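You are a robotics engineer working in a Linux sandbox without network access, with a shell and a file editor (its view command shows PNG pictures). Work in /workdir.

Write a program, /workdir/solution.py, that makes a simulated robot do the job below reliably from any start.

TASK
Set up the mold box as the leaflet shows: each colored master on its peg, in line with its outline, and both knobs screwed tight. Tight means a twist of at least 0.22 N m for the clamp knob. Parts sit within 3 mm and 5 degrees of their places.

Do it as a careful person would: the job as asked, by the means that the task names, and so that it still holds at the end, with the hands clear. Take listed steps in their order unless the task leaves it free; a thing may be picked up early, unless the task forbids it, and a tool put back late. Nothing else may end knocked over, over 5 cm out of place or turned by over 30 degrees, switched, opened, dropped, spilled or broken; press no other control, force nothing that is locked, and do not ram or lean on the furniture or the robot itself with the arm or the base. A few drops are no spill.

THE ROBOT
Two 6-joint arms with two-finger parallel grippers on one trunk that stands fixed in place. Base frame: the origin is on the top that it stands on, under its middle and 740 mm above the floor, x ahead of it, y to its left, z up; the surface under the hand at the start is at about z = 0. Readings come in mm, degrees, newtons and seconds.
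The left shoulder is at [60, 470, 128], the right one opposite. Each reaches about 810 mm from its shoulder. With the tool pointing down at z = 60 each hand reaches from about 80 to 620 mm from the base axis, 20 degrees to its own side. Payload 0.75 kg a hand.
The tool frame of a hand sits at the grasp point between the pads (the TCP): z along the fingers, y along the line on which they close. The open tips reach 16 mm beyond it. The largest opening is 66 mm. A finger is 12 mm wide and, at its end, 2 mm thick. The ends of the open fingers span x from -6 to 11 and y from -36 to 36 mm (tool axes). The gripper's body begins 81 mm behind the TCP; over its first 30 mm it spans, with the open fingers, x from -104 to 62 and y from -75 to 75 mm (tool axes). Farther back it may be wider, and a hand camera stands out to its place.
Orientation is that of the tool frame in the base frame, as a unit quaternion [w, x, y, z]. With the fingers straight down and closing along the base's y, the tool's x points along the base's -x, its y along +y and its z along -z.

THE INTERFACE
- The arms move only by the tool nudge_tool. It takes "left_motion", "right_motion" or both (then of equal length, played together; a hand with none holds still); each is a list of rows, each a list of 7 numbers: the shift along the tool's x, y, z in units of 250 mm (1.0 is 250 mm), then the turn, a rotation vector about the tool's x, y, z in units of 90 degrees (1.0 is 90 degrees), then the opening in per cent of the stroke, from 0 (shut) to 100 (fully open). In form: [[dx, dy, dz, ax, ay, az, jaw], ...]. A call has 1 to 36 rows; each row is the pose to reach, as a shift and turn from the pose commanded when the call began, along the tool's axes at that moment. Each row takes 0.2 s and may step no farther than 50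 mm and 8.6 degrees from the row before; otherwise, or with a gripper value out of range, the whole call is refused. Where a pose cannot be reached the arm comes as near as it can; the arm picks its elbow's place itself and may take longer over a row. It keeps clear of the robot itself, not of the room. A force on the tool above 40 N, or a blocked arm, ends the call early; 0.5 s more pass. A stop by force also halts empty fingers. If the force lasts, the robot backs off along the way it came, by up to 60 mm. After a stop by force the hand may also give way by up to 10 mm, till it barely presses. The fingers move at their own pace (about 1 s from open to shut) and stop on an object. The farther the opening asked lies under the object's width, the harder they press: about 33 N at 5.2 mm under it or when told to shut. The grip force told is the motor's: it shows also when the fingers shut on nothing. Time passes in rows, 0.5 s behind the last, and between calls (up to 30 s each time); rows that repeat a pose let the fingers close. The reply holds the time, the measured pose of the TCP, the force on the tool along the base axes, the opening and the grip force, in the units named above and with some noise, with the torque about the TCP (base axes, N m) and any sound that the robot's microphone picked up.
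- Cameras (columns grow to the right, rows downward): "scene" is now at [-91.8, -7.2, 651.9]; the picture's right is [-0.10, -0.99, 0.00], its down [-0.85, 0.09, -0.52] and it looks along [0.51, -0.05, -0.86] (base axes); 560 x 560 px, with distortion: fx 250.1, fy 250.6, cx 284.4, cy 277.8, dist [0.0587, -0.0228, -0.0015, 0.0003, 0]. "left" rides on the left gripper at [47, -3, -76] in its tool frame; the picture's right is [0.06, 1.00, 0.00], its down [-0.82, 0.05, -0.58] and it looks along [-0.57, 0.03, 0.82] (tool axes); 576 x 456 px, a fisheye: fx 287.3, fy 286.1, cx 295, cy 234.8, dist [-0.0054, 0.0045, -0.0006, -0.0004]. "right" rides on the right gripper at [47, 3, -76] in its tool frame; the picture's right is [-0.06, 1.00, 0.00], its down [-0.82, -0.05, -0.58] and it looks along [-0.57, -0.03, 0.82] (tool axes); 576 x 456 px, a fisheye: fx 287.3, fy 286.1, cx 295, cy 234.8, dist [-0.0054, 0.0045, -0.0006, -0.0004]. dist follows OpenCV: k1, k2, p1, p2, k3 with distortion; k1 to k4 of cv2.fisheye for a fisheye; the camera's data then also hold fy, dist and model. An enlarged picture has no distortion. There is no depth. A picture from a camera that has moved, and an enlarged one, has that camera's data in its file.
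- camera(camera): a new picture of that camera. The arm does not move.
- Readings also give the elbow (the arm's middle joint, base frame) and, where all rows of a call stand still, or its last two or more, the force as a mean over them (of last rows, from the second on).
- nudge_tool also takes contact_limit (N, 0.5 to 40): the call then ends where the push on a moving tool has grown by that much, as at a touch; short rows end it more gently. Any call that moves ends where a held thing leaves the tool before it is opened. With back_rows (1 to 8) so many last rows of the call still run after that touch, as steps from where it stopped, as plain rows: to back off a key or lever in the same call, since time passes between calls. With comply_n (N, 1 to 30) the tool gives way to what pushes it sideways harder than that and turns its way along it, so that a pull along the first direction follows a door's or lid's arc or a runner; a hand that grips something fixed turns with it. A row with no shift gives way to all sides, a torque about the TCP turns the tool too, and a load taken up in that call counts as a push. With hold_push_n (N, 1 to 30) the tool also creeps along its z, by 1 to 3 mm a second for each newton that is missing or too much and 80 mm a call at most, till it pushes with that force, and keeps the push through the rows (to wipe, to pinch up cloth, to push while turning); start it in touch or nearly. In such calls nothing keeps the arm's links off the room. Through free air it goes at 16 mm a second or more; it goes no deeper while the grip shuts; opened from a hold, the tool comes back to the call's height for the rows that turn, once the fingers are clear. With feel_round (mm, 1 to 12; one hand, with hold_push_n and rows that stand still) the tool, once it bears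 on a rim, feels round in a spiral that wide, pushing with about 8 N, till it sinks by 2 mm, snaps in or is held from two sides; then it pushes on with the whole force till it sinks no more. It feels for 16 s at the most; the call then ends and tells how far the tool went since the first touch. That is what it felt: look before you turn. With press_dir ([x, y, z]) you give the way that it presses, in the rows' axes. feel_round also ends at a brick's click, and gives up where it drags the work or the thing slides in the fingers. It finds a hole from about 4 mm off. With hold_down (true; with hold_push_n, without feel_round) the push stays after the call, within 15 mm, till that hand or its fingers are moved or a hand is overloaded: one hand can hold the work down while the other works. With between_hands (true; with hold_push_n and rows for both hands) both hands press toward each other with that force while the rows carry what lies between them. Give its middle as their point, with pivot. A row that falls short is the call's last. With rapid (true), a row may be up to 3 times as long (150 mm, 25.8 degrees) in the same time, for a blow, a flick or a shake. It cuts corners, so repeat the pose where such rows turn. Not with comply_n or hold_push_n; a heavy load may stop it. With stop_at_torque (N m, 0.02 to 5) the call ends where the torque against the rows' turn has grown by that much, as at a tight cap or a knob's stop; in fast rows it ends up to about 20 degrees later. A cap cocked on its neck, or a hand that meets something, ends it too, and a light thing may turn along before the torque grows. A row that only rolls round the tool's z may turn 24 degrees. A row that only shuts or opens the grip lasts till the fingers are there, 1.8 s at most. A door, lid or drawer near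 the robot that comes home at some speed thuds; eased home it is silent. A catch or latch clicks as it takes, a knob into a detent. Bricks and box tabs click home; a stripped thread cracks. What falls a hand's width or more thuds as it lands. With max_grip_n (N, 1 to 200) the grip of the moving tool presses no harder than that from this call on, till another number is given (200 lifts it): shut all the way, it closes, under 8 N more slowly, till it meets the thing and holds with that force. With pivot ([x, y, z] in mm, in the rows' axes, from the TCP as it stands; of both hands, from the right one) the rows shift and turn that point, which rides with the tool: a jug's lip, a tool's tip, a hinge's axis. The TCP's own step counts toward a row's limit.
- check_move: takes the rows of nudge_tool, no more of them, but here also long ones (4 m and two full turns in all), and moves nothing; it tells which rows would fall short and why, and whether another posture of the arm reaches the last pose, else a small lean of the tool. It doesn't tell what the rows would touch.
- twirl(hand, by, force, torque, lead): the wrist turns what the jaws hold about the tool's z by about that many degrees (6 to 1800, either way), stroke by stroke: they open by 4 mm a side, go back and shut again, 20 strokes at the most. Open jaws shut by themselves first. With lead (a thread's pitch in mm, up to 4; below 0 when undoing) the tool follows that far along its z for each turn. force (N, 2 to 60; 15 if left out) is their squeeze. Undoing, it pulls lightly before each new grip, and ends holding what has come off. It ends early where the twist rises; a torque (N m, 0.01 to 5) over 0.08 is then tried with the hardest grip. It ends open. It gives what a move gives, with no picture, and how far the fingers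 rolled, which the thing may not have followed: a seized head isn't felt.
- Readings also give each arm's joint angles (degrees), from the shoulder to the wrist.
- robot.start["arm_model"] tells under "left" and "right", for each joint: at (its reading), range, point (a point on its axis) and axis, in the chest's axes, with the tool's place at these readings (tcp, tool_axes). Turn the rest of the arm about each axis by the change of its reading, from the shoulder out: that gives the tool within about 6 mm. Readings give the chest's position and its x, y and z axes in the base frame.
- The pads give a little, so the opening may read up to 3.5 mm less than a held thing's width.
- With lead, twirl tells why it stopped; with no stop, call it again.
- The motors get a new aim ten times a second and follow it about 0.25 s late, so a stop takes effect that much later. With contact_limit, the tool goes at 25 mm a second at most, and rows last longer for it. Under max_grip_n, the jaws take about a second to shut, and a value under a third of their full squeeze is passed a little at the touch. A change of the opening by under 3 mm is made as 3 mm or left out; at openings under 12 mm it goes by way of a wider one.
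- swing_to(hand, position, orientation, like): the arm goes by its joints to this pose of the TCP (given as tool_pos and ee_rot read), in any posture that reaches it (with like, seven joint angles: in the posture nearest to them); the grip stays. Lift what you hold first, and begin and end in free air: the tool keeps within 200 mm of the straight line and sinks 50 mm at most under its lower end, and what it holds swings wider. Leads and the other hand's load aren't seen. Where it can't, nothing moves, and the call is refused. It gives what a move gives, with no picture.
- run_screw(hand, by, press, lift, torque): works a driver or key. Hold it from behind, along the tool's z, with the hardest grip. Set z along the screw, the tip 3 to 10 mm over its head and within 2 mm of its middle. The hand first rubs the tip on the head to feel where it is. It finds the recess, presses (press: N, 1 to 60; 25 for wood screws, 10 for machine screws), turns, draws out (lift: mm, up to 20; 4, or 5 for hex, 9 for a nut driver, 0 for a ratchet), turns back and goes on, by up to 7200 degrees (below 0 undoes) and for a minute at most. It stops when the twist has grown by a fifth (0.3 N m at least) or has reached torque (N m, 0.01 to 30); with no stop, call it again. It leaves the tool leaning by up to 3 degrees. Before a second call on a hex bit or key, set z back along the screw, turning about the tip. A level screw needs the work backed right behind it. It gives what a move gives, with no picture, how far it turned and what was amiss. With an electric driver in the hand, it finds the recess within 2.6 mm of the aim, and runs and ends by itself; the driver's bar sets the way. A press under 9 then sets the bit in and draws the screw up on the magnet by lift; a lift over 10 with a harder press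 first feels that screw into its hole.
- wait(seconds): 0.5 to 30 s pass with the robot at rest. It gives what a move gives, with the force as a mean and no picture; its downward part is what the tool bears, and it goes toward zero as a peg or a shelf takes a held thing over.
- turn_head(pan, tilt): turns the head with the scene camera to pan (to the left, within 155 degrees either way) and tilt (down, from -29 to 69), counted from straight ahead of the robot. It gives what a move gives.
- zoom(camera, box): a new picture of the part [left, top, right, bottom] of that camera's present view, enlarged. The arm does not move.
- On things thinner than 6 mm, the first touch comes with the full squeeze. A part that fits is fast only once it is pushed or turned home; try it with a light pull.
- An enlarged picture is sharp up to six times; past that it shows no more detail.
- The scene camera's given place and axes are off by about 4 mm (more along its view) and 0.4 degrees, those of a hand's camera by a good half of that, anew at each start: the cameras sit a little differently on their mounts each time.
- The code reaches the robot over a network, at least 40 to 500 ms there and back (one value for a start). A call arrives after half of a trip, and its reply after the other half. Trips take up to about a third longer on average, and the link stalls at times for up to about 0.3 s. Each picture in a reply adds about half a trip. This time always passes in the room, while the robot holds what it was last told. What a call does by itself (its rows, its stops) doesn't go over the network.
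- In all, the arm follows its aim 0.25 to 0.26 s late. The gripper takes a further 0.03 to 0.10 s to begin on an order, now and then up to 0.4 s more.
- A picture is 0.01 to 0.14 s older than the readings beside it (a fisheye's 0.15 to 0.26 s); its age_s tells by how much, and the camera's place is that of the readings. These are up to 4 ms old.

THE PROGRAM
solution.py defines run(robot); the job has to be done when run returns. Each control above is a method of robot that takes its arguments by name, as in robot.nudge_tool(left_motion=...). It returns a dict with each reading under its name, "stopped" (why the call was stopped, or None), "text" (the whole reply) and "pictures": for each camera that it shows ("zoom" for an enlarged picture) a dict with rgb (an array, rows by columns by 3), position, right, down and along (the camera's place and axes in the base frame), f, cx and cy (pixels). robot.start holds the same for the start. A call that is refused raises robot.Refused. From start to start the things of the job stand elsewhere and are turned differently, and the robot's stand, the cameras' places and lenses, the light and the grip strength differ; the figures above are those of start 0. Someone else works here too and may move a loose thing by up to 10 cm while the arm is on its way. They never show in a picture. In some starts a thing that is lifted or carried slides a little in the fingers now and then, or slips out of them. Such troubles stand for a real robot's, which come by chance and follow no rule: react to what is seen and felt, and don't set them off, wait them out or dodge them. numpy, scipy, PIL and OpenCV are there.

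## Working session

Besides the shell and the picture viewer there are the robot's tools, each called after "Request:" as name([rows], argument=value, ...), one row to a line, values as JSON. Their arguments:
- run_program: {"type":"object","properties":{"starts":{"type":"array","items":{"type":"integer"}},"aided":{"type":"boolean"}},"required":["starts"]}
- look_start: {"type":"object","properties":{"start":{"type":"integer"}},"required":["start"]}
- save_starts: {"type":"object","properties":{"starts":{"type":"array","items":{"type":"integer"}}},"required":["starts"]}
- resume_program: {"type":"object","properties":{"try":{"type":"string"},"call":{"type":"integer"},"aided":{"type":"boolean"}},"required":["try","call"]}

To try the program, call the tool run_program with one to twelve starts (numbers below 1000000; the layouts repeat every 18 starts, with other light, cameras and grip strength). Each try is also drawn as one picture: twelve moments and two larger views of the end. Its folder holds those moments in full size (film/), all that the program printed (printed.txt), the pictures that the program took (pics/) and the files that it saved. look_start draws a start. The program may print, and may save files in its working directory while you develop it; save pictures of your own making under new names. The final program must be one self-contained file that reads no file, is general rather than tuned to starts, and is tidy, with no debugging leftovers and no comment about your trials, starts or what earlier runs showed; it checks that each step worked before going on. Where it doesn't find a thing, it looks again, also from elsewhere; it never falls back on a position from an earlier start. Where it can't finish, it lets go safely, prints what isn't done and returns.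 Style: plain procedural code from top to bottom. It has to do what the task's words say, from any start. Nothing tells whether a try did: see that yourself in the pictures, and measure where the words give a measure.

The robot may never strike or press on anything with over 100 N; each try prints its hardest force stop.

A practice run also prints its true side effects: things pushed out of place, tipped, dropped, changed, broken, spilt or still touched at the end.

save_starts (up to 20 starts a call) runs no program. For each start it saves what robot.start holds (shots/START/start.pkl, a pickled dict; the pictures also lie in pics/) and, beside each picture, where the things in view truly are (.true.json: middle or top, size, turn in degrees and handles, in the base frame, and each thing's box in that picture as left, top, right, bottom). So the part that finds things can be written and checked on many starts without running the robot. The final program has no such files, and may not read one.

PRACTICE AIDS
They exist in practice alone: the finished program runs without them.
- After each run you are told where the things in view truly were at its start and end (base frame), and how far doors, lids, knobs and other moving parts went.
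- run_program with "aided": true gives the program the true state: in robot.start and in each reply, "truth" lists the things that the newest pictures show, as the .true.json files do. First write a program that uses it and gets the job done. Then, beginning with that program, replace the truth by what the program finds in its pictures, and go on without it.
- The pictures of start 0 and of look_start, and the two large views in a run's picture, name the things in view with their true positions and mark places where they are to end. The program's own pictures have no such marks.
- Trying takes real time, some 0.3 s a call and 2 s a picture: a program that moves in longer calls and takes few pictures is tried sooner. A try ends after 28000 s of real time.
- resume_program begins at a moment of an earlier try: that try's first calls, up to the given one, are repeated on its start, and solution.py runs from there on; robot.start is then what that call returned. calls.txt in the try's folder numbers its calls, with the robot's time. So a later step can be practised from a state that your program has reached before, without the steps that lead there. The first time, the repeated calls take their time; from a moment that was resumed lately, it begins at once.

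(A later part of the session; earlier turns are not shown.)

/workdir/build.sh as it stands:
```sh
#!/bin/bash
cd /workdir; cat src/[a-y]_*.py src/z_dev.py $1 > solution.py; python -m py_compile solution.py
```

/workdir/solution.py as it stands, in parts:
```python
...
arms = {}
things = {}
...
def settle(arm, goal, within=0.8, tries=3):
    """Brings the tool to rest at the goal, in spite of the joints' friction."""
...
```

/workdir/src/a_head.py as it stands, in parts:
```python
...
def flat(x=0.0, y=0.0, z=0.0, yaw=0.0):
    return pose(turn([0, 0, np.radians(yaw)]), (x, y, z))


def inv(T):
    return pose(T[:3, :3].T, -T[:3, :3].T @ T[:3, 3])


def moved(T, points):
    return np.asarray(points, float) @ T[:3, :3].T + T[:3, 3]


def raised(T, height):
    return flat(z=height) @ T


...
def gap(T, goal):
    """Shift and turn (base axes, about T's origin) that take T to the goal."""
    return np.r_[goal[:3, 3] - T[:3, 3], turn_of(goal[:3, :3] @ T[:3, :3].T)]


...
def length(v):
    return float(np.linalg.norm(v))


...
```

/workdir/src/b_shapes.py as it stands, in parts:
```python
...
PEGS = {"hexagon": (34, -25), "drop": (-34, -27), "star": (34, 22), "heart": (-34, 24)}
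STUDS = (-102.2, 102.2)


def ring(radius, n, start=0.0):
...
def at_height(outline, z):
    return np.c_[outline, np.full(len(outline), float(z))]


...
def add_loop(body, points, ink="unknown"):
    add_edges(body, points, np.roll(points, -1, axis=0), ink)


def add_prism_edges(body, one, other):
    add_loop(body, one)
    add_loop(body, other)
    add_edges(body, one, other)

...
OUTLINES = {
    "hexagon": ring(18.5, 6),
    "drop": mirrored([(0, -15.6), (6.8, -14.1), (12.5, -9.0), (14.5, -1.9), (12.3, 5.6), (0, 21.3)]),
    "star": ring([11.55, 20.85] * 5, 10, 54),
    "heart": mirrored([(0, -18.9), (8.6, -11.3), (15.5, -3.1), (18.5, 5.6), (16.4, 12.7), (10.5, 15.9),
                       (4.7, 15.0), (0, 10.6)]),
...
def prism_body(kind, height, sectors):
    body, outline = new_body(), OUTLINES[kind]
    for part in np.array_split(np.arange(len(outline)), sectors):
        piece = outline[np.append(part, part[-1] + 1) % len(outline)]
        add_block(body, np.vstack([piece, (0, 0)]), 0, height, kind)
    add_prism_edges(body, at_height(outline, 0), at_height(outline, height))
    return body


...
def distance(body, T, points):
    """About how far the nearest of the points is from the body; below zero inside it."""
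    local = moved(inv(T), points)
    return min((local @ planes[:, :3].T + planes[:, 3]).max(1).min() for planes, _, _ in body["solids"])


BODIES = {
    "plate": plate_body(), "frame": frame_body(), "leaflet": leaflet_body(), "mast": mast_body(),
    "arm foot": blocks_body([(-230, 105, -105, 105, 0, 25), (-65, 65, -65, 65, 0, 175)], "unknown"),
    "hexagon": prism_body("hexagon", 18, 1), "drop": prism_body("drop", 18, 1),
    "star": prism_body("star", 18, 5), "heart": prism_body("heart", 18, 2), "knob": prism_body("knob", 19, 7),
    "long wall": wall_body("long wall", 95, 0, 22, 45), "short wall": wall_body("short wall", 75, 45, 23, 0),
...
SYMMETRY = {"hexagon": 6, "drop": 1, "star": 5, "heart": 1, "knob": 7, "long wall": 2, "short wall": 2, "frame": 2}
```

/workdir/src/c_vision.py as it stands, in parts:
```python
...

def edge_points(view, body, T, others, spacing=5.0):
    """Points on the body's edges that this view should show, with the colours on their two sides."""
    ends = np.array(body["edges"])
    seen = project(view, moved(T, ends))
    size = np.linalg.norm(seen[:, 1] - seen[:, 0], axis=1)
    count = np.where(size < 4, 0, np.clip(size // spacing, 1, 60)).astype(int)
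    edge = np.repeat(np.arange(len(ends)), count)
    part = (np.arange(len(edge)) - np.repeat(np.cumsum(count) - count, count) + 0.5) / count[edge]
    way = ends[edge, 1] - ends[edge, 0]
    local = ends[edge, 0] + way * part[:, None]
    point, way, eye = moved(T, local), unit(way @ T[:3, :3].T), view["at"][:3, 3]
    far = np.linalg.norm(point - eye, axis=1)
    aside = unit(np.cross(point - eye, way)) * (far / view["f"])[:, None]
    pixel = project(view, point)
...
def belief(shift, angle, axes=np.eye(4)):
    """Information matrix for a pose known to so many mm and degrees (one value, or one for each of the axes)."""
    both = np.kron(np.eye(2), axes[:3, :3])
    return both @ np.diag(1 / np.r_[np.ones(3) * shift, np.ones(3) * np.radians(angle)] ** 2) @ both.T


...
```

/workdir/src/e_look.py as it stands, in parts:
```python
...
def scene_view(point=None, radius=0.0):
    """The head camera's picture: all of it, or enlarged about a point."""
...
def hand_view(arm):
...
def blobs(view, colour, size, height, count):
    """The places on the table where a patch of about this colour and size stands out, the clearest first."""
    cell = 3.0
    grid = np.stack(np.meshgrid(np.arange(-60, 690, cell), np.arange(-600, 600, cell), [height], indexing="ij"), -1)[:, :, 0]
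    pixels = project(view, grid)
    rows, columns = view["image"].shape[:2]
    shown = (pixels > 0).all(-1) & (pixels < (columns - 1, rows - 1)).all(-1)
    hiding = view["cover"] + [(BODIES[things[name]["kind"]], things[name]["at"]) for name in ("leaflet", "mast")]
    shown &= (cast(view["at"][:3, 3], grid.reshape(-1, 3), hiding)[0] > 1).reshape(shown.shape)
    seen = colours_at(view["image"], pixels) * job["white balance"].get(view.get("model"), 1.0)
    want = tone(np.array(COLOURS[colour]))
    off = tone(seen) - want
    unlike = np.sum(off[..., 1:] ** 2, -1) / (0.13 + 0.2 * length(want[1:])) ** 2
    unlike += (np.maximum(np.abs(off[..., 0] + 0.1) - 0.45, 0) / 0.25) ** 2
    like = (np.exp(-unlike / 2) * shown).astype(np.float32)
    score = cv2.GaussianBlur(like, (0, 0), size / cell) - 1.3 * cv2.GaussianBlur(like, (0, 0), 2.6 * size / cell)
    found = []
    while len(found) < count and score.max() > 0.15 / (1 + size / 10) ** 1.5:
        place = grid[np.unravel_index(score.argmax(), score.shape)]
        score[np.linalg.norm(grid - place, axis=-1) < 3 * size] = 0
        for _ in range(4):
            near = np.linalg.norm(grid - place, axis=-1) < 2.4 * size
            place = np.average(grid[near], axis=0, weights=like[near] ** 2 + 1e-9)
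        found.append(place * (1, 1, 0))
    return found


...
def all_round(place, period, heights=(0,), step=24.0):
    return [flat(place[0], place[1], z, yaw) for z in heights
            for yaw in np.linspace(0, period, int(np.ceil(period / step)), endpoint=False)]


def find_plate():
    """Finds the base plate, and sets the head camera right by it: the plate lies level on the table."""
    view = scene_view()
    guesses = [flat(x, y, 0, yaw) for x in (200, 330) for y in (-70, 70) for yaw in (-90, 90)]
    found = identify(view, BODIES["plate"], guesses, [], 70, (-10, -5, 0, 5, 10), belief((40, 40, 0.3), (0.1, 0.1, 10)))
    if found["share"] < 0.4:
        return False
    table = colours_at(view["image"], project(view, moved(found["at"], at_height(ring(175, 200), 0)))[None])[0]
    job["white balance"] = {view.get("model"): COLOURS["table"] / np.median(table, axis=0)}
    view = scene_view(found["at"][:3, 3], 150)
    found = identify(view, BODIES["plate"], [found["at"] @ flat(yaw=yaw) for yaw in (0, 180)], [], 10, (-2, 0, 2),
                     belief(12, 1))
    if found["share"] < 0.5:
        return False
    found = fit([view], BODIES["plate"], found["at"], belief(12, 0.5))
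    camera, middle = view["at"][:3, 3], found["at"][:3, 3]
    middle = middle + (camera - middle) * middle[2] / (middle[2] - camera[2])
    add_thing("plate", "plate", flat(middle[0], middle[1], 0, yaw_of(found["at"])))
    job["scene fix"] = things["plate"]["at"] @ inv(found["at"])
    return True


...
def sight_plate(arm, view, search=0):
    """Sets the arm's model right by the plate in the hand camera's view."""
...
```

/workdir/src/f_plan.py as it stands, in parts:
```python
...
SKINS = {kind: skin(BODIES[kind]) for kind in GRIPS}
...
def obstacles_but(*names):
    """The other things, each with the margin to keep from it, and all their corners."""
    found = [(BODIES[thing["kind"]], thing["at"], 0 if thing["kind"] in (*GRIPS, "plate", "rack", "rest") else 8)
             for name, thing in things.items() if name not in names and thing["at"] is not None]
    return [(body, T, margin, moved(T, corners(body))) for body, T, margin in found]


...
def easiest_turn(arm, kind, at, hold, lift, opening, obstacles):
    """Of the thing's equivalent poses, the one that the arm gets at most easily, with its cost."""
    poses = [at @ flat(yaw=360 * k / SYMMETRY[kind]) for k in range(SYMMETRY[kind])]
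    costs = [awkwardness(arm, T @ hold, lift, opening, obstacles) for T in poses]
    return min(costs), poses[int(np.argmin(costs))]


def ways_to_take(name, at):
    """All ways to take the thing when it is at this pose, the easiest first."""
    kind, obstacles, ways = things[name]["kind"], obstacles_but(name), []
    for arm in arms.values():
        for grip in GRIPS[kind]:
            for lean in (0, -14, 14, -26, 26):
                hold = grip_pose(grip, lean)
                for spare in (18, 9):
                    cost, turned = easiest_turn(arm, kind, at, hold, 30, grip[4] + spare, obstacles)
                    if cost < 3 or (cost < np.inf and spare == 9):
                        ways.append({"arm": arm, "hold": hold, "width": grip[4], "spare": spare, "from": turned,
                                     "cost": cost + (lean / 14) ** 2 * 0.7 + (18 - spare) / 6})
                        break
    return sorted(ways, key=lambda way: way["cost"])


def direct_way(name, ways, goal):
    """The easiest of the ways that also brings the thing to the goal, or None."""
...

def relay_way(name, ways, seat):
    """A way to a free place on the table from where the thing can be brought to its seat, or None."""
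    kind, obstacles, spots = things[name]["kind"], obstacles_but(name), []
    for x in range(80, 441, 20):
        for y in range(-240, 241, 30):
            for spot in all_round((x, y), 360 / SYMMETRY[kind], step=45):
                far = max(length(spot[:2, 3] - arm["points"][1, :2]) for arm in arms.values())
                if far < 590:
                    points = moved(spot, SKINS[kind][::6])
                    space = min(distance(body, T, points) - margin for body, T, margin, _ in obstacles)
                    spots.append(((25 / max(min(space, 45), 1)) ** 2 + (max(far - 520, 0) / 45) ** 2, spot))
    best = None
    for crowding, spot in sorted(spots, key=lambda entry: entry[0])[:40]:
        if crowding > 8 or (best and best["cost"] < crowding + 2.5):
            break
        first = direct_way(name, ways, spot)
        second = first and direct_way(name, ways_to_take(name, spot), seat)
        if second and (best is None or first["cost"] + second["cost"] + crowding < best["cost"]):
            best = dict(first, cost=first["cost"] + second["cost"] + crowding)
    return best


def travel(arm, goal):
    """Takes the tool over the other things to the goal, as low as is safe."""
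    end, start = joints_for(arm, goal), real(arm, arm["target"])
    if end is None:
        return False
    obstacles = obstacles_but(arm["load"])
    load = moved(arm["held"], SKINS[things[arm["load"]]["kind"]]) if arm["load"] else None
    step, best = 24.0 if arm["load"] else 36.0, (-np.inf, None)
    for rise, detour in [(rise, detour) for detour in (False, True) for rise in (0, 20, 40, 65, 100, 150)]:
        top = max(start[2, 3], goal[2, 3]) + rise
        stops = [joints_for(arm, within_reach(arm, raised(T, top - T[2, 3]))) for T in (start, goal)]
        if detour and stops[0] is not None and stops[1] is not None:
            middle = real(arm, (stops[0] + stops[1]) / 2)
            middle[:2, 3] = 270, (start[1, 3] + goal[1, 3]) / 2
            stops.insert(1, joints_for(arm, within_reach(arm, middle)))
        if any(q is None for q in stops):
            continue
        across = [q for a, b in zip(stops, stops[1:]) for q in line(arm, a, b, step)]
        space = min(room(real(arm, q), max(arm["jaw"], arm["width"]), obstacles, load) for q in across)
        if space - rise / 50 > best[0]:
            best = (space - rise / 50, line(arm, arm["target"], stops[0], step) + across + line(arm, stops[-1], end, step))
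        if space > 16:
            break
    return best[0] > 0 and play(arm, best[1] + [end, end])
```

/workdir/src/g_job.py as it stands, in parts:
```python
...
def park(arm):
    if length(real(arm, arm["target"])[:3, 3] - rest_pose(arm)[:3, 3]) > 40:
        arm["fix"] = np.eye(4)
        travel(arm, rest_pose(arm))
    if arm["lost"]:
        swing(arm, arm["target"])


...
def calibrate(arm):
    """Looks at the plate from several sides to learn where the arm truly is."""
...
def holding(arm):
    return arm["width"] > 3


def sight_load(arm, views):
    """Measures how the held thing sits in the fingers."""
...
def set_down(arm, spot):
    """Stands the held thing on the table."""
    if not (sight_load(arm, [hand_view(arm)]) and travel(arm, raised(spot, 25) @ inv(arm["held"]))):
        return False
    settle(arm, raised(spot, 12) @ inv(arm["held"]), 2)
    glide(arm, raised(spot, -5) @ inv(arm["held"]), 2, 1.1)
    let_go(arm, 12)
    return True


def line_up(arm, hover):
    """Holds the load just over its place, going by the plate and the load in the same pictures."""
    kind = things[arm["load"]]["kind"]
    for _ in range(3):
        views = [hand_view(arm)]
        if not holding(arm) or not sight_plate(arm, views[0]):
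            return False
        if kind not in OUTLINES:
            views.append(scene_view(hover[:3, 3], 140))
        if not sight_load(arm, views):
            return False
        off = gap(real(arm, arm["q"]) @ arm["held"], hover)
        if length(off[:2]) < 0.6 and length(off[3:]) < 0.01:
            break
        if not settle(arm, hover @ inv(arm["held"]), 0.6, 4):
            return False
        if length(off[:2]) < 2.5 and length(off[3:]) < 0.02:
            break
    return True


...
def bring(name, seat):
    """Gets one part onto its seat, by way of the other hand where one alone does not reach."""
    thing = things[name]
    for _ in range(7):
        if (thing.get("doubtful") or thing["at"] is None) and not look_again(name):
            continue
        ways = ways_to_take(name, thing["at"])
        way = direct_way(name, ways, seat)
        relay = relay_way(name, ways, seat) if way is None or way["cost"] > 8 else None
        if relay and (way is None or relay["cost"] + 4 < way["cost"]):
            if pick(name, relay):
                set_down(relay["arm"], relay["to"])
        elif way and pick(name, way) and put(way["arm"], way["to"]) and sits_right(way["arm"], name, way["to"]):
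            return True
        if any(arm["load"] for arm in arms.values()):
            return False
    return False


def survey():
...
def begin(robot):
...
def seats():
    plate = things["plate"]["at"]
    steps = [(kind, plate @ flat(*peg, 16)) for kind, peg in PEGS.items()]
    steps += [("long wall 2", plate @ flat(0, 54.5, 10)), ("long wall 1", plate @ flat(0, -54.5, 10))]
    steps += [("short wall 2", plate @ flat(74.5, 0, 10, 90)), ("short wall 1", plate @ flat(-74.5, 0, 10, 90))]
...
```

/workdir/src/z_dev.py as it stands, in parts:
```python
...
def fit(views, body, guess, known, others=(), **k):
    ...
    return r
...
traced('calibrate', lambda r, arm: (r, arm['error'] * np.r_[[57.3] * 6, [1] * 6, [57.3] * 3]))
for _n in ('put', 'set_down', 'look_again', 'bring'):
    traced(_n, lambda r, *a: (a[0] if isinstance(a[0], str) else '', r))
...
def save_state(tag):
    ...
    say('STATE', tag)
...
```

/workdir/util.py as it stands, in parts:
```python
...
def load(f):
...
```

View /workdir/pics/a.png

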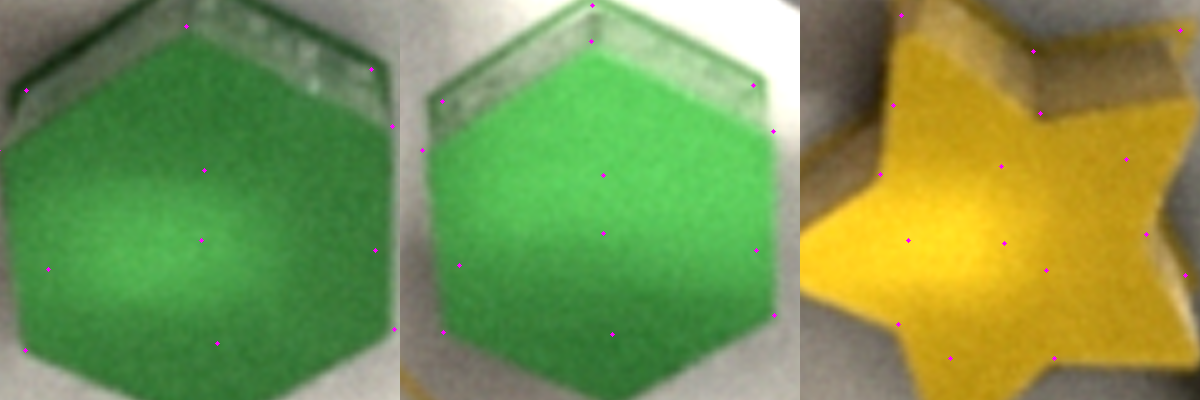

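```bash
cd /workdir && cat > t21.py <<'E'
from geo import *
DEG=np.array([1,1,1,57.3,57.3,57.3]); np.set_printoptions(precision=1)
C={c['id']:c for c in pickle.load(open('/tmp/cases_010_start3.pkl','rb'))}
plate=flat(297.4,-49.1,0,-89.7)
def top(kind):
    b=dict(BODIES[kind]); n=len(OUTLINES[kind]); b['edges']=b['edges'][n:2*n]; b['inks']=b['inks'][n:2*n]; return b
for ks,kind in(((74,),'hexagon'),((75,),'hexagon'),((74,75),'hexagon'),((89,),'star')):
    V=[dict(C[k]['views'][0],image=C[k]['views'][0]['rgb'].astype('f4')) for k in ks]; T=plate@flat(*PEGS[kind],16)
    for b in(BODIES[kind],top(kind)):
        for kn in(belief((2,2,3),(1.5,1.5,5)),belief((2,2,3),(.2,.2,5))):
            r=fit(V,b,T,kn,C[ks[0]]['others']); print(ks,len(b['edges']),'%.2f'%r['share'],gap(T,r['at'])*DEG)
print()
for k,kind in((68,'hexagon'),(70,'hexagon'),(72,'hexagon'),(77,'hexagon'),(78,'drop'),(80,'drop'),(82,'drop'),(83,'star'),(85,'star'),(87,'star'),(90,'heart'),(92,'heart')):
    c=C[k]; V=[dict(v,image=v['rgb'].astype('f4')) for v in c['views']]; r=fit(V,top(kind),c['guess'],c['known'],c['others'],**c['k']); print(k,c['caller'],'%.2f'%r['share'],r['number'],gap(c['guess'],r['at'])*DEG,r['at'][2,3].round(1))
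E
python t21.py
```

```text
(74,) 18 0.97 [-0.1 -2.4  3.4 -4.7  0.5 -0.4]
(74,) 18 0.73 [ 0.1  0.2  0.4 -0.   0.  -0.4]
(74,) 6 1.00 [ 0.   0.1  0.5 -0.2  0.4 -0.4]
(74,) 6 1.00 [ 0.1  0.2  0.4 -0.   0.  -0.4]
(75,) 18 0.95 [-1.9 -0.8  2.6 -1.5  4.5  0.5]
(75,) 18 0.72 [ 0.4  0.3 -0.5  0.   0.   0.1]
(75,) 6 0.98 [ 0.3  0.4 -0.5  0.4  0.6  0.2]
(75,) 6 0.98 [ 0.5  0.3 -0.6  0.   0.   0.1]
(74, 75) 18 0.83 [-1.  -1.1  1.6 -2.7  3.1  0.1]
(74, 75) 18 0.73 [ 0.1  0.2  0.3  0.   0.  -0.3]
(74, 75) 6 1.00 [-0.1  0.2  0.4  0.1  1.  -0.1]
(74, 75) 6 1.00 [ 0.1  0.2  0.3 -0.   0.  -0.2]
(89,) 30 0.72 [-0.1 -2.1  3.  -4.2  0.7  0.2]
(89,) 30 0.60 [ 0.3  0.8 -0.5 -0.   0.   0. ]
(89,) 10 0.89 [ 0.2  0.6 -0.3 -0.4  0.2  0. ]
(89,) 10 0.89 [ 0.3  0.8 -0.4 -0.   0.  -0. ]

68 sight_thing 1.00 42 [-0.5  0.9 -0.4 -0.   0.1 -0. ] -1.7
70 sight_load 0.92 34 [-0.2 -0.4 -0.3 -0.1  0.  -0. ] 46.7
72 sight_load 0.95 35 [ 0.1  0.1 -0.  -0.1  0.1  0.1] 32.2
77 sight_load 0.49 18 [-0.3 -1.3 -0.3  0.1  0.  -0. ] 41.3
78 sight_thing 0.97 34 [ 0.1  0.6 -1.6 -0.1  0.1  0.1] -3.0
80 sight_load 0.82 33 [ 0.2  0.2 -0.7 -0.7  0.2 -1.1] 48.7
82 sight_load 0.75 30 [ 0.  -0.   0.2  0.3  0.1  0.2] 31.0
83 sight_thing 0.81 38 [-0.9  1.3  0.3 -0.1 -0.   0. ] -1.1
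85 sight_load 0.87 46 [-0.2 -0.4 -0.4 -0.3  0.   0.9] 45.5
87 sight_load 0.86 44 [ 0.1  0.1 -0.1 -0.1  0.   0.1] 32.5
90 sight_thing 0.95 35 [-0.8 -1.9 -1.   0.  -0.1  0.9] -2.4
92 sight_load 0.50 21 [-0.2 -0.8  0.4  0.1  0.1  0.4] 46.1
```

```bash
cd /workdir && python - <<'E'
s=open('src/b_shapes.py').read()
s=s.replace('''    add_prism_edges(body, at_height(outline, 0), at_height(outline, height))
    return body
''','''    if kind in PEGS:
        add_loop(body, at_height(outline, height))
    else:
        add_prism_edges(body, at_height(outline, 0), at_height(outline, height))
    return body
''')
s=s.replace('''STUDS = (-102.2, 102.2)
''','''STUDS = (-102.2, 102.2)
PLATE_LEVEL = 2.0
''')
open('src/b_shapes.py','w').write(s)
s=open('src/c_vision.py').read()
s=s.replace("others, spacing=5.0):","others):").replace('''    count = np.where(size < 4, 0, np.clip(size // spacing, 1, 60)).astype(int)''','''    count = np.where(size < 3, 0, np.clip(size // (3 if size.sum() < 700 else 5), 1, 60)).astype(int)''')
open('src/c_vision.py','w').write(s)
s=open('src/e_look.py').read()
s=s.replace("middle[2] / (middle[2] - camera[2])","(middle[2] - PLATE_LEVEL) / (middle[2] - camera[2])").replace("flat(middle[0], middle[1], 0, yaw_of","flat(*middle, yaw_of")
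open('src/e_look.py','w').write(s)

s=open('src/f_plan.py').read()
i=s.index('def relay_way'); j=s.index('def travel')
s=s[:i]+'''def free_spots(name):
    """Poses on the bare table that both hands reach, each with how cramped it is, the roomiest first."""
    kind, obstacles, spots = things[name]["kind"], obstacles_but(name), []
    for x in range(80, 441, 20):
        for y in range(-240, 241, 30):
            far = max(length((x, y) - arm["points"][1, :2]) for arm in arms.values())
            for spot in all_round((x, y), 360 / SYMMETRY[kind], step=45) if far < 640 else []:
                points = moved(spot, SKINS[kind][::6])
                space = min(distance(body, T, points) - margin for body, T, margin, _ in obstacles)
                if space > 9:
                    spots.append(((25 / min(space, 45)) ** 2 + (max(far - 520, 0) / 45) ** 2, spot))
    return sorted(spots, key=lambda entry: entry[0])


def relay_way(name, ways, seat):
    """A way to a free place on the table from where the thing can be brought to its seat, or None."""
    best = None
    for crowding, spot in free_spots(name)[:40]:
        if best and best["cost"] < crowding + 2.5:
            break
        first = direct_way(name, ways, spot)
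        second = first and direct_way(name, ways_to_take(name, spot), seat)
        if second and (best is None or first["cost"] + second["cost"] + crowding < best["cost"]):
            best = dict(first, cost=first["cost"] + second["cost"] + crowding)
    return best


'''+s[j:]
open('src/f_plan.py','w').write(s)

s=open('src/g_job.py').read()
s=s.replace('''    if not (sight_load(arm, [hand_view(arm)]) and travel(arm, raised(spot, 25) @ inv(arm["held"]))):
        return False
    settle(''','''    if not (travel(arm, raised(spot, 25) @ inv(arm["held"])) and holding(arm)):
        return False
    sight_load(arm, [hand_view(arm)])
    settle(''')
s=s.replace('''def line_up(''','''def unload(arm):
    """Frees the hand: what it still holds goes onto a free place on the table."""
    name = arm["load"]
    if holding(arm):
        obstacles = obstacles_but(name)
        for _, spot in free_spots(name)[:60]:
            cost, turned = easiest_turn(arm, things[name]["kind"], spot, inv(arm["held"]), 30, arm["width"] + 14, obstacles)
            if cost < 10 and set_down(arm, turned):
                return
            if not holding(arm):
                break
    if not holding(arm):
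        arm["load"] = None
        things[name].update(at=None, doubtful=True)


def line_up(''')
s=s.replace('''        if not holding(arm) or not sight_plate(arm, views[0]):
            return False
        if kind not in OUTLINES:
            views.append(scene_view(hover[:3, 3], 140))
        if not sight_load(arm, views):
            return False
''','''        if not holding(arm):
            return False
        sight_plate(arm, views[0])
        if kind not in OUTLINES:
            views.append(scene_view(hover[:3, 3], 140))
        sight_load(arm, views)
''')
s=s.replace('''        if any(arm["load"] for arm in arms.values()):
            return False
''','''        for arm in arms.values():
            if arm["load"]:
                unload(arm)
            if arm["load"]:
                return False
''')
s=s.replace("for _ in range(7):","for _ in range(4):")
open('src/g_job.py','w').write(s)
s=open('src/z_dev.py').read()
s=s.replace("'put', 'set_down',","'put', 'set_down', 'unload',")
open('src/z_dev.py','w').write(s)
E
cat > main2.py <<'E'
def dev_main(robot):
    begin(robot)
    survey()
    print([n for n,t in things.items() if t['at'] is None])
    for h in ('left','right'): print(calibrate(arms[h]),end=' ')
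    save_state('cal')
    for name,seat in seats():
        ok=bring(name,seat); print(name,ok,end=' ')
        if not ok: break
        save_state(name.replace(' ',''))
    for a in arms.values(): park(a)
    save_state('end')
E
./build.sh main2.py
```

```text
(no output)
```

Request:
run_program(starts=[0,3])

```text
start 0: the program ran to its end; ended at 889 s after 302 calls; force stops 0; side effects: none; picture: runs/011_start0/film.png
truly, at the start (base frame, mm): heart master middle [7.0, -194.0, 9.0], turned 49.0 degrees; star master middle [546.0, -288.0, 9.0], turned -133.0 degrees; drop master middle [51.0, -95.0, 9.0], turned 44.0 degrees; hexagon master middle [526.0, -353.0, 9.0], turned -165.0 degrees; long wall middle [240.0, 267.0, 29.0], turned -89.0 degrees; short wall middle [198.0, 266.0, 29.0], turned -89.0 degrees; long wall middle [324.0, 268.0, 29.0], turned -89.0 degrees; short wall middle [282.0, 267.0, 29.0], turned -89.0 degrees; clamp frame middle [239.0, -306.0, 18.0], turned -95.0 degrees; clamp knob middle [84.0, 304.0, 10.0], turned 170.0 degrees; clamp knob middle [410.0, 237.0, 10.0], turned -169.0 degrees; wall rack middle [261.0, 267.0, 9.0], turned -89.0 degrees; leaflet middle [573.0, 82.0, 133.0], turned -97.0 degrees; frame rest middle [239.0, -306.0, 7.0], turned -95.0 degrees
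truly, at the end (base frame, mm): heart master middle [258.0, 34.0, 27.0], turned -90.0 degrees; star master middle [259.0, -34.0, 27.0], turned -90.0 degrees; drop master middle [211.0, 34.0, 27.0], turned -91.0 degrees; hexagon master middle [210.0, -34.0, 27.0], turned -150.0 degrees; long wall middle [181.0, 0.0, 35.0], turned -90.0 degrees; short wall middle [235.0, 74.0, 35.0], turned 0.0 degrees; long wall middle [290.0, 0.0, 35.0], turned -90.0 degrees; short wall middle [235.0, -75.0, 35.0], turned 0.0 degrees; clamp frame middle [236.0, 1.0, 61.0], turned -90.0 degrees; clamp knob middle [84.0, 304.0, 10.0], turned 170.0 degrees; clamp knob middle [410.0, 237.0, 10.0], turned -169.0 degrees; frame rest middle [239.0, -306.0, 7.0], turned -95.0 degrees; wall rack middle [254.0, 269.0, 9.0], turned -88.0 degrees; leaflet middle [573.0, 82.0, 133.0], turned -97.0 degrees
[]
True True hexagon True drop True star True heart True long wall 2 True long wall 1 True short wall 2 True short wall 1 True frame True

start 3: the program ran to its end; ended at 825 s after 276 calls; force stops 0; side effects: none; picture: runs/011_start3/film.png
truly, at the start (base frame, mm): heart master middle [488.0, -389.0, 9.0], turned 92.0 degrees; star master middle [43.0, -212.0, 9.0], turned 35.0 degrees; drop master middle [159.0, -20.0, 9.0], turned -134.0 degrees; hexagon master middle [153.0, -155.0, 9.0], turned -119.0 degrees; long wall middle [145.0, 236.0, 29.0], turned -104.0 degrees; short wall middle [104.0, 246.0, 29.0], turned -104.0 degrees; long wall middle [227.0, 215.0, 29.0], turned -104.0 degrees; short wall middle [186.0, 226.0, 29.0], turned -104.0 degrees; clamp frame middle [333.0, -321.0, 18.0], turned -80.0 degrees; clamp knob middle [479.0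, 308.0, 10.0], turned -64.0 degrees; clamp knob middle [446.0, 0.0, 10.0], turned 17.0 degrees; frame rest middle [333.0, -321.0, 7.0], turned -80.0 degrees; wall rack middle [166.0, 231.0, 9.0], turned -104.0 degrees; leaflet middle [627.0, -88.0, 133.0], turned -84.0 degrees
truly, at the end (base frame, mm): heart master middle [308.0, -16.0, 27.0], turned -90.0 degrees; star master middle [308.0, -82.0, 27.0], turned -18.0 degrees; drop master middle [261.0, -16.0, 27.0], turned -89.0 degrees; hexagon master middle [260.0, -84.0, 27.0], turned -91.0 degrees; long wall middle [231.0, -50.0, 35.0], turned -90.0 degrees; short wall middle [286.0, 24.0, 35.0], turned 0.0 degrees; long wall middle [340.0, -50.0, 35.0], turned -90.0 degrees; short wall middle [285.0, -124.0, 35.0], turned -180.0 degrees; clamp frame middle [285.0, -50.0, 61.0], turned -90.0 degrees; clamp knob middle [479.0, 308.0, 10.0], turned -64.0 degrees; clamp knob middle [446.0, 0.0, 10.0], turned 17.0 degrees; frame rest middle [333.0, -321.0, 7.0], turned -80.0 degrees; wall rack middle [164.0, 232.0, 9.0], turned -104.0 degrees
[]
True True hexagon True drop True star True heart True long wall 2 True long wall 1 True short wall 2 True short wall 1 True frame True
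```

```bash
cd /workdir; for r in runs/011_start0; do sed -n '/STATE cal/,$p' $r/trace.txt | grep -v "travel (True\|sight_plate 0.[6-9]\|STATE\|put (" | sed 's/array//g; s/np\.//g; s/  */ /g' | cut -c1-130; done
```

```text
[42] fit#65 sight_thing 1.00 72 [ 3.7 0.8 2.8 0.1 -0.1 0.3]
[43] settle (True, ([-0.7, -0.5, -0. , -0.1, 0.1, -0.1]), ([ 0. , 0.2, -0.4, 0.4, -0.6, -0.4])) 
[46] pick ('hexagon', True, ('right', 0.6, 'lean', 0, 'toolyaw', 90, 18, ([215.2, -29.2, 18. , 90.2])), 31.1) 
[48] fit#67 sight_load 1.00 63 [-1.2 -0.9 0.7 0.9 0. 0. ]
[52] settle (True, ([-0.3, -0.4, -0.1, 0. , -0. , 0. ]), ([-0.3, 2.2, -0.8, -0.6, -0.4, 0.6])) 
[53] fit#69 sight_load 1.00 63 [-0.1 0.1 0.2 0.1 0. 0. ]
[54] settle (True, ([ 0. , 0. , -0.2, -0.1, -0.1, -0. ]), ([-0.5, 1.9, -0.5, -0.1, -0.6, 0.1])) 
[55] push 12 [-1. -0.1 6.2 -0.1 0.1 -0. ] F [0.5 1.8 3.9] w 31.1
[56] push 10 [-1.2 -0.2 0.4 0.2 -0.1 0.2] F [-2.6 -7. 4.2] w 31.1
[56] press_home ('0.4', ([-1.2, -0.2, 0.4, 0.2, -0.1, 0.2])) 
[59] fit#71 sits_right 1.00 80 [ 1.2 0.3 -0. -0.1 0.4 0. ]
[59] sits_right ('hexagon', True_, ([0. , 0.1, 0.3, 0. , 0.3, 0.2])) 
[59] bring ('hexagon', True) 
[61] fit#72 sight_thing 0.95 56 [ 0.2 -1.2 -1.8 0. -0.2 6.1]
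[62] settle (True, ([ 0.6, -0.5, -0.6, -0.2, 0.2, -0.4]), ([ 0.5, 1.4, -0.4, -1.5, -1.2, -0. ])) 
[65] pick ('drop', True, ('right', 1.8, 'lean', 0, 'toolyaw', 90, 18, ([213. , 38.8, 18. , -89.8])), 35.1) 
[67] fit#74 sight_load 0.72 48 [-1.4 0.9 0.2 0.5 -0. 1.9]
[71] settle (True, ([0.3, 0.7, 2. , 0. , 0. , 0.2]), ([-0.9, 1.7, 0.7, 0.1, -2.4, 1.3])) 
[72] fit#76 sight_load 0.98 60 [0. 0.1 0.1 0.5 0. 0.1]
[76] settle (True, ([-0.9, 0.5, 0.9, 0. , -0. , -0.1]), ([-0.4, 2.2, -2.3, 0.1, -1.5, -0.9])) 
[77] push 12 [-1. 0.2 1.2 -0. 0. 0.3] F [2.3 8.2 0. ] w 35.1
[77] press_home ('1.2', ([-1. , 0.2, 1.2, -0. , 0. , 0.3])) 
[80] fit#78 sits_right 0.92 59 [ 1.2 0.7 -2.7 0. -0.7 -1.6]
[80] sits_right ('drop', True_, ([ 0.2, 0.9, -1.5, -0. , -0.7, -1.3])) 
[80] bring ('drop', True) (2.1s)
[82] fit#79 sight_thing 1.00 74 [ 2.2 3. 3.9 0. -0.3 -0.1]
[83] settle (True, ([-0.4, -0.3, -0.6, 0. , -0. , 0. ]), ([-0.3, 2.6, -3.7, -0.1, -0.3, -0.6])) 
[86] pick ('star', True, ('right', 0.6, 'lean', 0, 'toolyaw', 18, 18, ([ 262.2, -29. , 18. , -161.8])), 34.4) 
[88] fit#81 sight_load 0.93 76 [ 0.9 1.5 0.3 -0. -0. 0.5]
[92] settle (True, ([-1.3, 0.3, -0.7, 0.1, 0.3, -0.1]), ([-0.2, 1.1, 0.7, -1.7, -0.4, -0.1])) 
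[93] push 11 [ 1.2 1.1 6.7 0.1 -0. -0.3] F [-0.1 0. 2.6] w 34.4
[94] push 10 [ 1.2 0.6 6.3 0.7 -0.1 -0. ] F [-2.4 -6.6 13.6] w 34.4
[95] push 35 [ 0.4 0.2 0.3 -0. 0.1 -0.1] F [ 0.2 -1.8 0.4] w 34.4
[95] press_home ('0.3', ([ 0.4, 0.2, 0.3, -0. , 0.1, -0.1])) 
[98] fit#83 sits_right 0.99 76 [-0.5 -0.6 -0.1 0.1 -0. 0. ]
[98] sits_right ('star', True_, ([-0.1, -0.4, 0.3, 0. , 0. , -0.1])) 
[98] bring ('star', True) 
[100] fit#84 sight_thing 0.92 61 [ 0.5 -0.1 0.6 -0.2 -0.1 -0.1]
[102] settle (True, ([-0.1, -0.6, -0.1, -0.2, 0. , -0. ]), ([-1.3, 1. , -0.3, -0.6, -1.9, -2.5])) 
[105] pick ('heart', True, ('right', 1.3, 'lean', 0, 'toolyaw', 0, 18, ([264. , 39. , 18. , -89.8])), 35.9) 
[107] fit#86 sight_load 0.40 23 [-0.3 0.9 0.8 0.1 -0.5 0.7]
[110] settle (True, ([ 0.4, -0.1, -1.7, 0.2, 0.2, -0. ]), ([ 0.1, 3.3, -2.3, -1.8, -0.2, -0.4])) 
[111] fit#88 sight_load 0.53 35 [-0.4 0.2 0.6 0.1 -0.4 0.3]
[112] settle (True, ([-0.1, -0.1, 0.5, -0.2, -0. , 0.1]), ([-0. , 2.7, -0.8, -1.3, -2.2, -0.2])) 
[113] push 12 [ 0.8 0.2 5.4 0.3 -0.2 0.1] F [2.1 2.5 0.5] w 35.9
[114] push 9 [ 1.4 0.8 0.4 0.7 -0.2 0.2] F [1.3 1. 2.8] w 35.9
[114] press_home ('0.4', ([ 1.4, 0.8, 0.4, 0.7, -0.2, 0.2])) 
[117] fit#90 sits_right 0.67 44 [-1.5 -0.2 0.2 -0.3 0.2 -0. ]
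[117] sits_right ('heart', True_, ([-0.2, 0.5, 0.6, 0.4, -0.1, 0.1])) 
[117] bring ('heart', True) (1.8s)
[120] fit#91 sight_thing 1.00 111 [-2.4 -0.3 -1.4 0.1 0.1 -0.1]
[121] settle (True, ([-0.5, 0.2, 0.3, -0.2, 0.1, 0.3]), ([ 0.6, 0.6, -0.4, -1.4, -0.2, -0.1])) 
[124] pick ('long wall 2', True, ('left', 1.0, 'lean', 0, 'toolyaw', -90, 18, ([294.6, 5.1, 12. , -89.8])), 7.0) 
[127] fit#93 sight_load 0.76 156 [ 0.7 0.1 0.1 -0.5 0.1 0.1]
[129] settle (True, ([-0.4, 0.4, 0.5, 0.2, 0.1, -0.1]), ([-0. , 1.9, 0.8, -0.8, -1.8, 0.5])) 
[131] fit#95 sight_load 0.71 151 [ 0.3 -0.2 0.3 0. -0.2 0.1]
[135] settle (True, ([ 0.1, 1.4, -2.4, 0.3, 0.4, 0.1]), ([ 0.1, 2. , -0.9, -1. , -2. , -0.2])) 
[136] push 10 [-1.5 0.5 8.8 0.2 0.2 -0. ] F [-2.2 4.9 -1.3] w 7.0
[137] push 11 [ 1.3 0.1 0.3 -0. -0. 0.2] F [ 0.6 -0.1 1.4] w 7.0
[137] press_home ('0.3', ([ 1.3, 0.1, 0.3, -0. , -0. , 0.2])) 
[141] fit#97 sits_right 0.83 212 [-0.2 -0.7 -2. 0.1 0.4 0.1]
[141] sits_right ('long wall 2', True_, ([ 1.1, -0.6, -1.7, 0.1, 0.3, 0.3])) 
[141] bring ('long wall 2', True) (1.8s)
[143] fit#98 sight_thing 0.97 113 [-3.5 0.2 -0.6 -0. 0.1 0.3]
[144] settle (True, ([ 0.4, -0.4, -1.1, 0.2, 0.1, 0. ]), ([ 0.1, 0.1, -0.3, -0.9, -1.9, -0.4])) 
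[147] pick ('long wall 1', True, ('left', 0.6, 'lean', 0, 'toolyaw', -90, 18, ([185.6, 4.7, 12. , -89.8])), 7.0) 
[150] fit#100 sight_load 0.56 119 [ 0.8 0.4 0.6 -0.1 0.2 0.2]
[154] settle (True, ([-0. , 1.1, -0.9, 0. , 0.1, -0.2]), ([ 0.1, 2.8, -1.4, -1. , 0.4, 1.1])) 
[156] fit#102 sight_load 0.70 114 [ 0.1 0.1 0.1 0.3 -0.1 0.2]
[160] settle (True, ([-0.2, 0.2, -0.5, -0. , 0. , 0.1]), ([-0.3, 1.9, 1. , -1.7, 0. , -0.4])) 
[161] push 11 [ 0.7 -1.2 9.1 -0.3 0.1 0.1] F [-1.1 3.2 -0.7] w 7.0
[162] push 10 [ 1.4 -0.5 4.4 -0.5 0. 0.1] F [-2. 7.3 5.4] w 7.0
[163] push 6 [ 1.4 -0.5 4.4 -0.8 -0. 0.1] F [-2.5 9.8 8.1] w 7.0
[164] push 34 [ 1.7 -0.6 4.1 -0.4 -0.2 0.2] F [ 1.4 -1.7 9.3] w 7.0
[165] push 33 [ 1.4 -0.2 3.7 -0.7 -0.3 -0.1] F [-0.4 6.9 4.9] w 7.0
[165] press_home ('3.7', ([ 1.4, -0.2, 3.7, -0.7, -0.3, -0.1])) 
[168] fit#104 sight_load 0.73 117 [ 0.1 -0.8 1.6 -2.2 -0. 0.1]
[172] settle (True, ([ 0.6, -0.1, 1. , -0.3, -0.1, -0.1]), ([-0.5, 3.8, -1.4, -0.7, 1.2, -0.2])) 
[174] fit#106 sight_load 0.66 109 [-0.1 0.1 0.3 -0.2 -0. -0.1]
[178] settle (True, ([-0.1, 0.1, 0.2, 0.2, -0. , -0. ]), ([-0.3, 1.9, 0.2, -0.7, -0.5, -0.3])) 
[179] push 12 [ 1.4 -0.4 8.4 -0.2 -0. -0.1] F [ 0.6 -2.9 0.9] w 7.0
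[180] push 10 [ 1.3 0.5 4.1 -0.4 -0.1 0. ] F [ 0.2 1.1 10.3] w 7.0
[181] push 5 [ 1.4 0.3 4.2 -0.6 -0.3 0. ] F [ 0.1 4.2 10.2] w 7.0
[182] push 34 [ 1.5 0.4 3.9 -0.2 -0.1 0. ] F [ 0.9 -0.7 7.1] w 7.0
[183] push 33 [ 1.6 0.4 3.6 -0.4 -0.3 0. ] F [-0.5 5.7 5.3] w 7.0
[183] press_home ('3.6', ([ 1.6, 0.4, 3.6, -0.4, -0.3, 0. ])) 
[186] fit#108 sight_load 0.68 111 [ 0.2 -0.9 1.2 -2. -0.1 0.1]
[190] settle (True, ([ 0.3, 0.3, -0.7, 0. , 0. , -0.1]), ([-0. , 2.3, -0.5, -1.1, 1.8, 0.5])) 
[192] fit#110 sight_load 0.65 107 [-0.1 -0.2 0.2 -0.2 -0. -0.1]
[195] settle (True, ([-0.3, 0.5, 0.1, 0.1, 0. , 0. ]), ([ 0.1, 2.3, -0. , -0.8, 0.7, 0.1])) 
[196] push 12 [ 1.1 -1. 7.3 -0.4 -0.1 0.1] F [ 1.7 -5.2 4. ] w 7.0
[197] push 10 [ 1.2 -0.9 4.4 -0.8 -0.2 -0.1] F [-2. 9. 6.1] w 7.0
[198] push 34 [ 1.4 -0.4 4.2 -0.5 -0.1 0.1] F [-3. 10.5 2.7] w 7.0
[199] push 33 [ 1.4 -0.5 4.3 -0.7 -0.3 -0.1] F [ 0. -1.4 4.9] w 7.0
[199] press_home ('4.3', ([ 1.4, -0.5, 4.3, -0.7, -0.3, -0.1])) 
[202] fit#111 sight_load 0.94 60 [ 0. -0.8 0.4 -2. -0. -0. ]
[203] settle (True, ([-0.3, 0.5, 1.1, 0.1, -0.1, -0.1]), ([-0.2, 2.7, 0.2, -0.3, -0.6, -0.1])) 
[206] set_down ('', True) 
[206] unload ('', None) 
[208] fit#112 sight_thing 1.00 182 [-0.8 -0.2 -0.9 0. 0.1 -0.3]
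[210] settle (True, ([-0.5, -0.8, -0.1, -0.1, 0.1, 0. ]), ([-0.4, 1.9, -0.8, -1.1, -0.9, -1. ])) 
[213] pick ('long wall 1', True, ('left', 0.7, 'lean', 0, 'toolyaw', -90, 18, ([185.6, 4.7, 12. , -89.8])), 7.0) 
[216] fit#114 sight_load 0.71 119 [ 0.9 0.5 0.9 0.3 -0.1 0.3]
[218] settle (True, ([ 0.5, 0. , 0.2, -0.2, -0.1, 0.1]), ([-0.2, 2.6, -1.7, -1.5, 1.2, -1.2])) 
[220] fit#116 sight_load 0.74 123 [ 0.1 0.1 0.2 0.1 -0. 0.1]
[221] settle (True, ([-0.2, -0.5, 0.4, -0.1, -0.1, -0.1]), ([-0.5, 2.7, -1.4, -1.2, 1.5, -1. ])) 
[222] push 12 [ 1.4 0.3 4.3 -0.1 -0.2 0.1] F [-0.1 0. 0.6] w 7.0
[223] push 10 [ 1.1 -0.2 1.2 -0.5 -0.2 -0.1] F [-0.8 4. 9.1] w 7.0
[223] press_home ('1.2', ([ 1.1, -0.2, 1.2, -0.5, -0.2, -0.1])) 
[227] fit#118 sits_right 0.88 180 [-1. -0.4 -0. 0.3 0.2 -0.1]
[227] sits_right ('long wall 1', True_, ([ 0.1, -0.7, 1.1, -0.2, 0. , -0.2])) 
[227] bring ('long wall 1', True) (6.2s)
[229] fit#119 sight_thing 0.98 128 [-6.4 0.5 -0.1 -0. 0.4 0.4]
[231] settle (True, ([-0.4, 0.2, -0.6, 0.1, 0.2, -0.1]), ([-0.9, 2.6, -2. , -3.1, 0.4, -0.6])) 
[234] pick ('short wall 2', True, ('left', 3.4, 'lean', 14, 'toolyaw', 0, 18, ([240.4, -69.6, 12. , 0.2])), 7.0) 
[237] fit#121 sight_load 0.58 76 [-0.6 0.6 0.3 -0.3 -0.4 0.3]
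[240] settle (True, ([ 0.2, 0. , 0.5, -0.1, -0.1, 0. ]), ([-0.2, 3.2, -3.4, 0.9, 2.9, -1.2])) 
[241] push 12 [ 0.1 -0.9 36.6 -0. 0.1 -0.2] F [ 0.9 -6.6 -0.8] w 7.0
[242] push 13 [ 0.3 -1.1 23.6 -0.2 -0. 0. ] F [ 0.5 -3.1 -0.1] w 7.0
[243] push 12 [ 0.6 -4. 23.2 -1.7 -0.3 0.2] F [ 0. -1.1 6.6] w 7.0
[244] push 36 [ 1.3 -0.6 17.3 -0.2 -0.1 0.1] F [ 0.7 -7.1 0.2] w 7.0
[245] push 11 [-0.5 -0.3 2.5 -0.2 0.2 0.2] F [ 1.4 -4.8 -0.7] w 7.0
[246] push 10 [ 1.1 -0.7 1.1 -0.6 -0.3 -0.1] F [-2.7 13. 1.1] w 7.0
[246] press_home ('1.1', ([ 1.1, -0.7, 1.1, -0.6, -0.3, -0.1])) 
[250] fit#123 sits_right 0.83 144 [ 0. -0.3 -0.6 0.7 0.2 -0. ]
[250] sits_right ('short wall 2', True_, ([ 1.1, -0.9, 0.5, 0. , -0.1, -0.1])) 
[250] bring ('short wall 2', True) (1.6s)
[252] fit#124 sight_thing 0.97 111 [-6.7 -0.7 1. -0.1 0.4 1. ]
[253] settle (True, ([-0.5, -0.3, -1.3, 0.2, 0.6, 0.1]), ([ 0.1, 0.6, -2.8, -0.6, 2.1, -0.7])) 
[256] pick ('short wall 1', True, ('left', 1.7, 'lean', 14, 'toolyaw', 0, 18, ([239.9, 79.4, 12. , 0.2])), 7.0) 
[259] fit#126 sight_load 0.39 52 [-0.3 0.6 -0.8 -0.4 -0.5 0.4]
[261] settle (True, ([ 0. , 0.3, 1.1, 0.2, -0.2, -0.1]), ([-0.6, 2.5, -2.9, 1.5, 0. , -1.1])) 
[263] fit#128 sight_load 0.45 60 [-0.1 0.1 0.1 -0.1 0.1 0. ]
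[267] settle (True, ([-0.1, -0.6, -0.1, -0.2, -0. , 0.1]), ([-1. , 3. , -3.2, 1.1, 1.2, -1.5])) 
[268] push 12 [-0.9 1. 37.2 0.1 0.1 -0. ] F [ 1.2 -4.3 -1.1] w 7.0
[269] push 13 [-0.1 0.1 23.4 -0.2 -0.2 -0.2] F [-0.4 -1.3 -1.3] w 7.0
[270] push 12 [-0.5 0.5 9.2 0.2 0. -0. ] F [-0.5 0.7 -2. ] w 7.0
[271] push 12 [-0. 0.3 0.2 -0.3 -0.1 -0.1] F [-0.2 3.5 3.8] w 7.0
[271] press_home ('0.2', ([-0. , 0.3, 0.2, -0.3, -0.1, -0.1])) 
[275] fit#130 sits_right 0.78 119 [ 1.5 -0.6 -1.9 -0.4 -1.4 0.1]
[275] sits_right ('short wall 1', True_, ([ 1.5, -0.2, -1.6, -0.7, -1.4, -0. ])) 
[275] bring ('short wall 1', True) (1.9s)
[278] fit#131 sight_thing 0.80 170 [ 1.1 2.4 2. 0.7 0.1 -0.1]
[279] settle (True, ([ 1.1, 0.8, 0.3, 0.1, -0.2, 0.1]), ([-0.2, 2.4, -0.1, -1.3, -1.5, 0.2])) 
[282] pick ('frame', True, ('right', 1.0, 'lean', 0, 'toolyaw', 90, 18, ([240.1, 4.9, 57. , -89.8])), 13.3) 
[284] fit#132 sight_plate 0.00 0 [-0.3 0.2 0.2 -0. 0. -0. ]
[285] fit#133 sight_load 0.75 429 [-1.1 -2. 0.9 -0.1 -0.2 -0.1]
[289] settle (True, ([ 0.6, -0.1, -1.1, -0.2, 0. , 0.1]), ([ 0.1, 2.7, -1.5, -1.9, -0.5, 1. ])) 
[290] fit#134 sight_plate 0.40 23 [-0.1 0.1 0.2 -0. -0. 0. ]
[291] fit#135 sight_load 0.75 456 [-0.1 0.1 -0.2 -0. -0.1 -0. ]
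[292] settle (True, ([ 0.1, -0.5, 0.3, -0.1, 0. , -0.2]), ([ 0.3, 2.9, -1.5, -1.9, -1. , 0.3])) 
[293] push 12 [-0.9 0. 14.6 -0.1 0.1 -0.1] F [ 4.1 7.8 -0.8] w 13.3
[294] push 12 [-0.9 -0.1 2.3 0.1 -0. -0. ] F [-0.9 0.2 -2.5] w 13.3
[295] push 9 [-0.7 0. 1.9 0.4 -0.2 -0. ] F [1.3 3.9 7.9] w 12.9
[296] push 33 [-0.7 -0.2 1.9 0.6 -0.1 0.1] F [-1.7 -4.4 0.7] w 12.9
[297] push 33 [-0.8 0.4 1.7 0.7 -0.2 -0. ] F [-4.9 -8.2 0.5] w 12.9
[297] press_home ('1.7', ([-0.8, 0.4, 1.7, 0.7, -0.2, -0. ])) 
[300] fit#136 sight_plate 0.37 38 [-0.3 0.1 -0.7 0. 0. -0.1]
[301] fit#137 sits_right 0.79 519 [ 1.1 0.5 0.1 -0.6 0.4 0.1]
[301] sits_right ('frame', True_, ([0.2, 0.9, 1.7, 0.1, 0.2, 0.1])) 
[301] bring ('frame', True) (2.7s)
```

```bash
cd /workdir && ls -l --time-style=full-iso runs/011_start{0,3}/{solution.py,trace.txt} | cut -c25-; python replay.py 011_start0 "replay(); show([102,126,133],2); im=cv2.imread('pics/a.png'); cv2.imwrite('pics/a.png',im)"
```

```text
 60327 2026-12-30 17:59:06.485837301 +0000 runs/011_start0/solution.py
 21247 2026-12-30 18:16:11.920623540 +0000 runs/011_start0/trace.txt
 60327 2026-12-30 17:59:06.256499336 +0000 runs/011_start3/solution.py
 20194 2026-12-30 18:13:52.615108674 +0000 runs/011_start3/trace.txt
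[]
True True hexagon True drop True star True heart True long wall 2 True long wall 1 True short wall 2 True short wall 1 True frame True 
```

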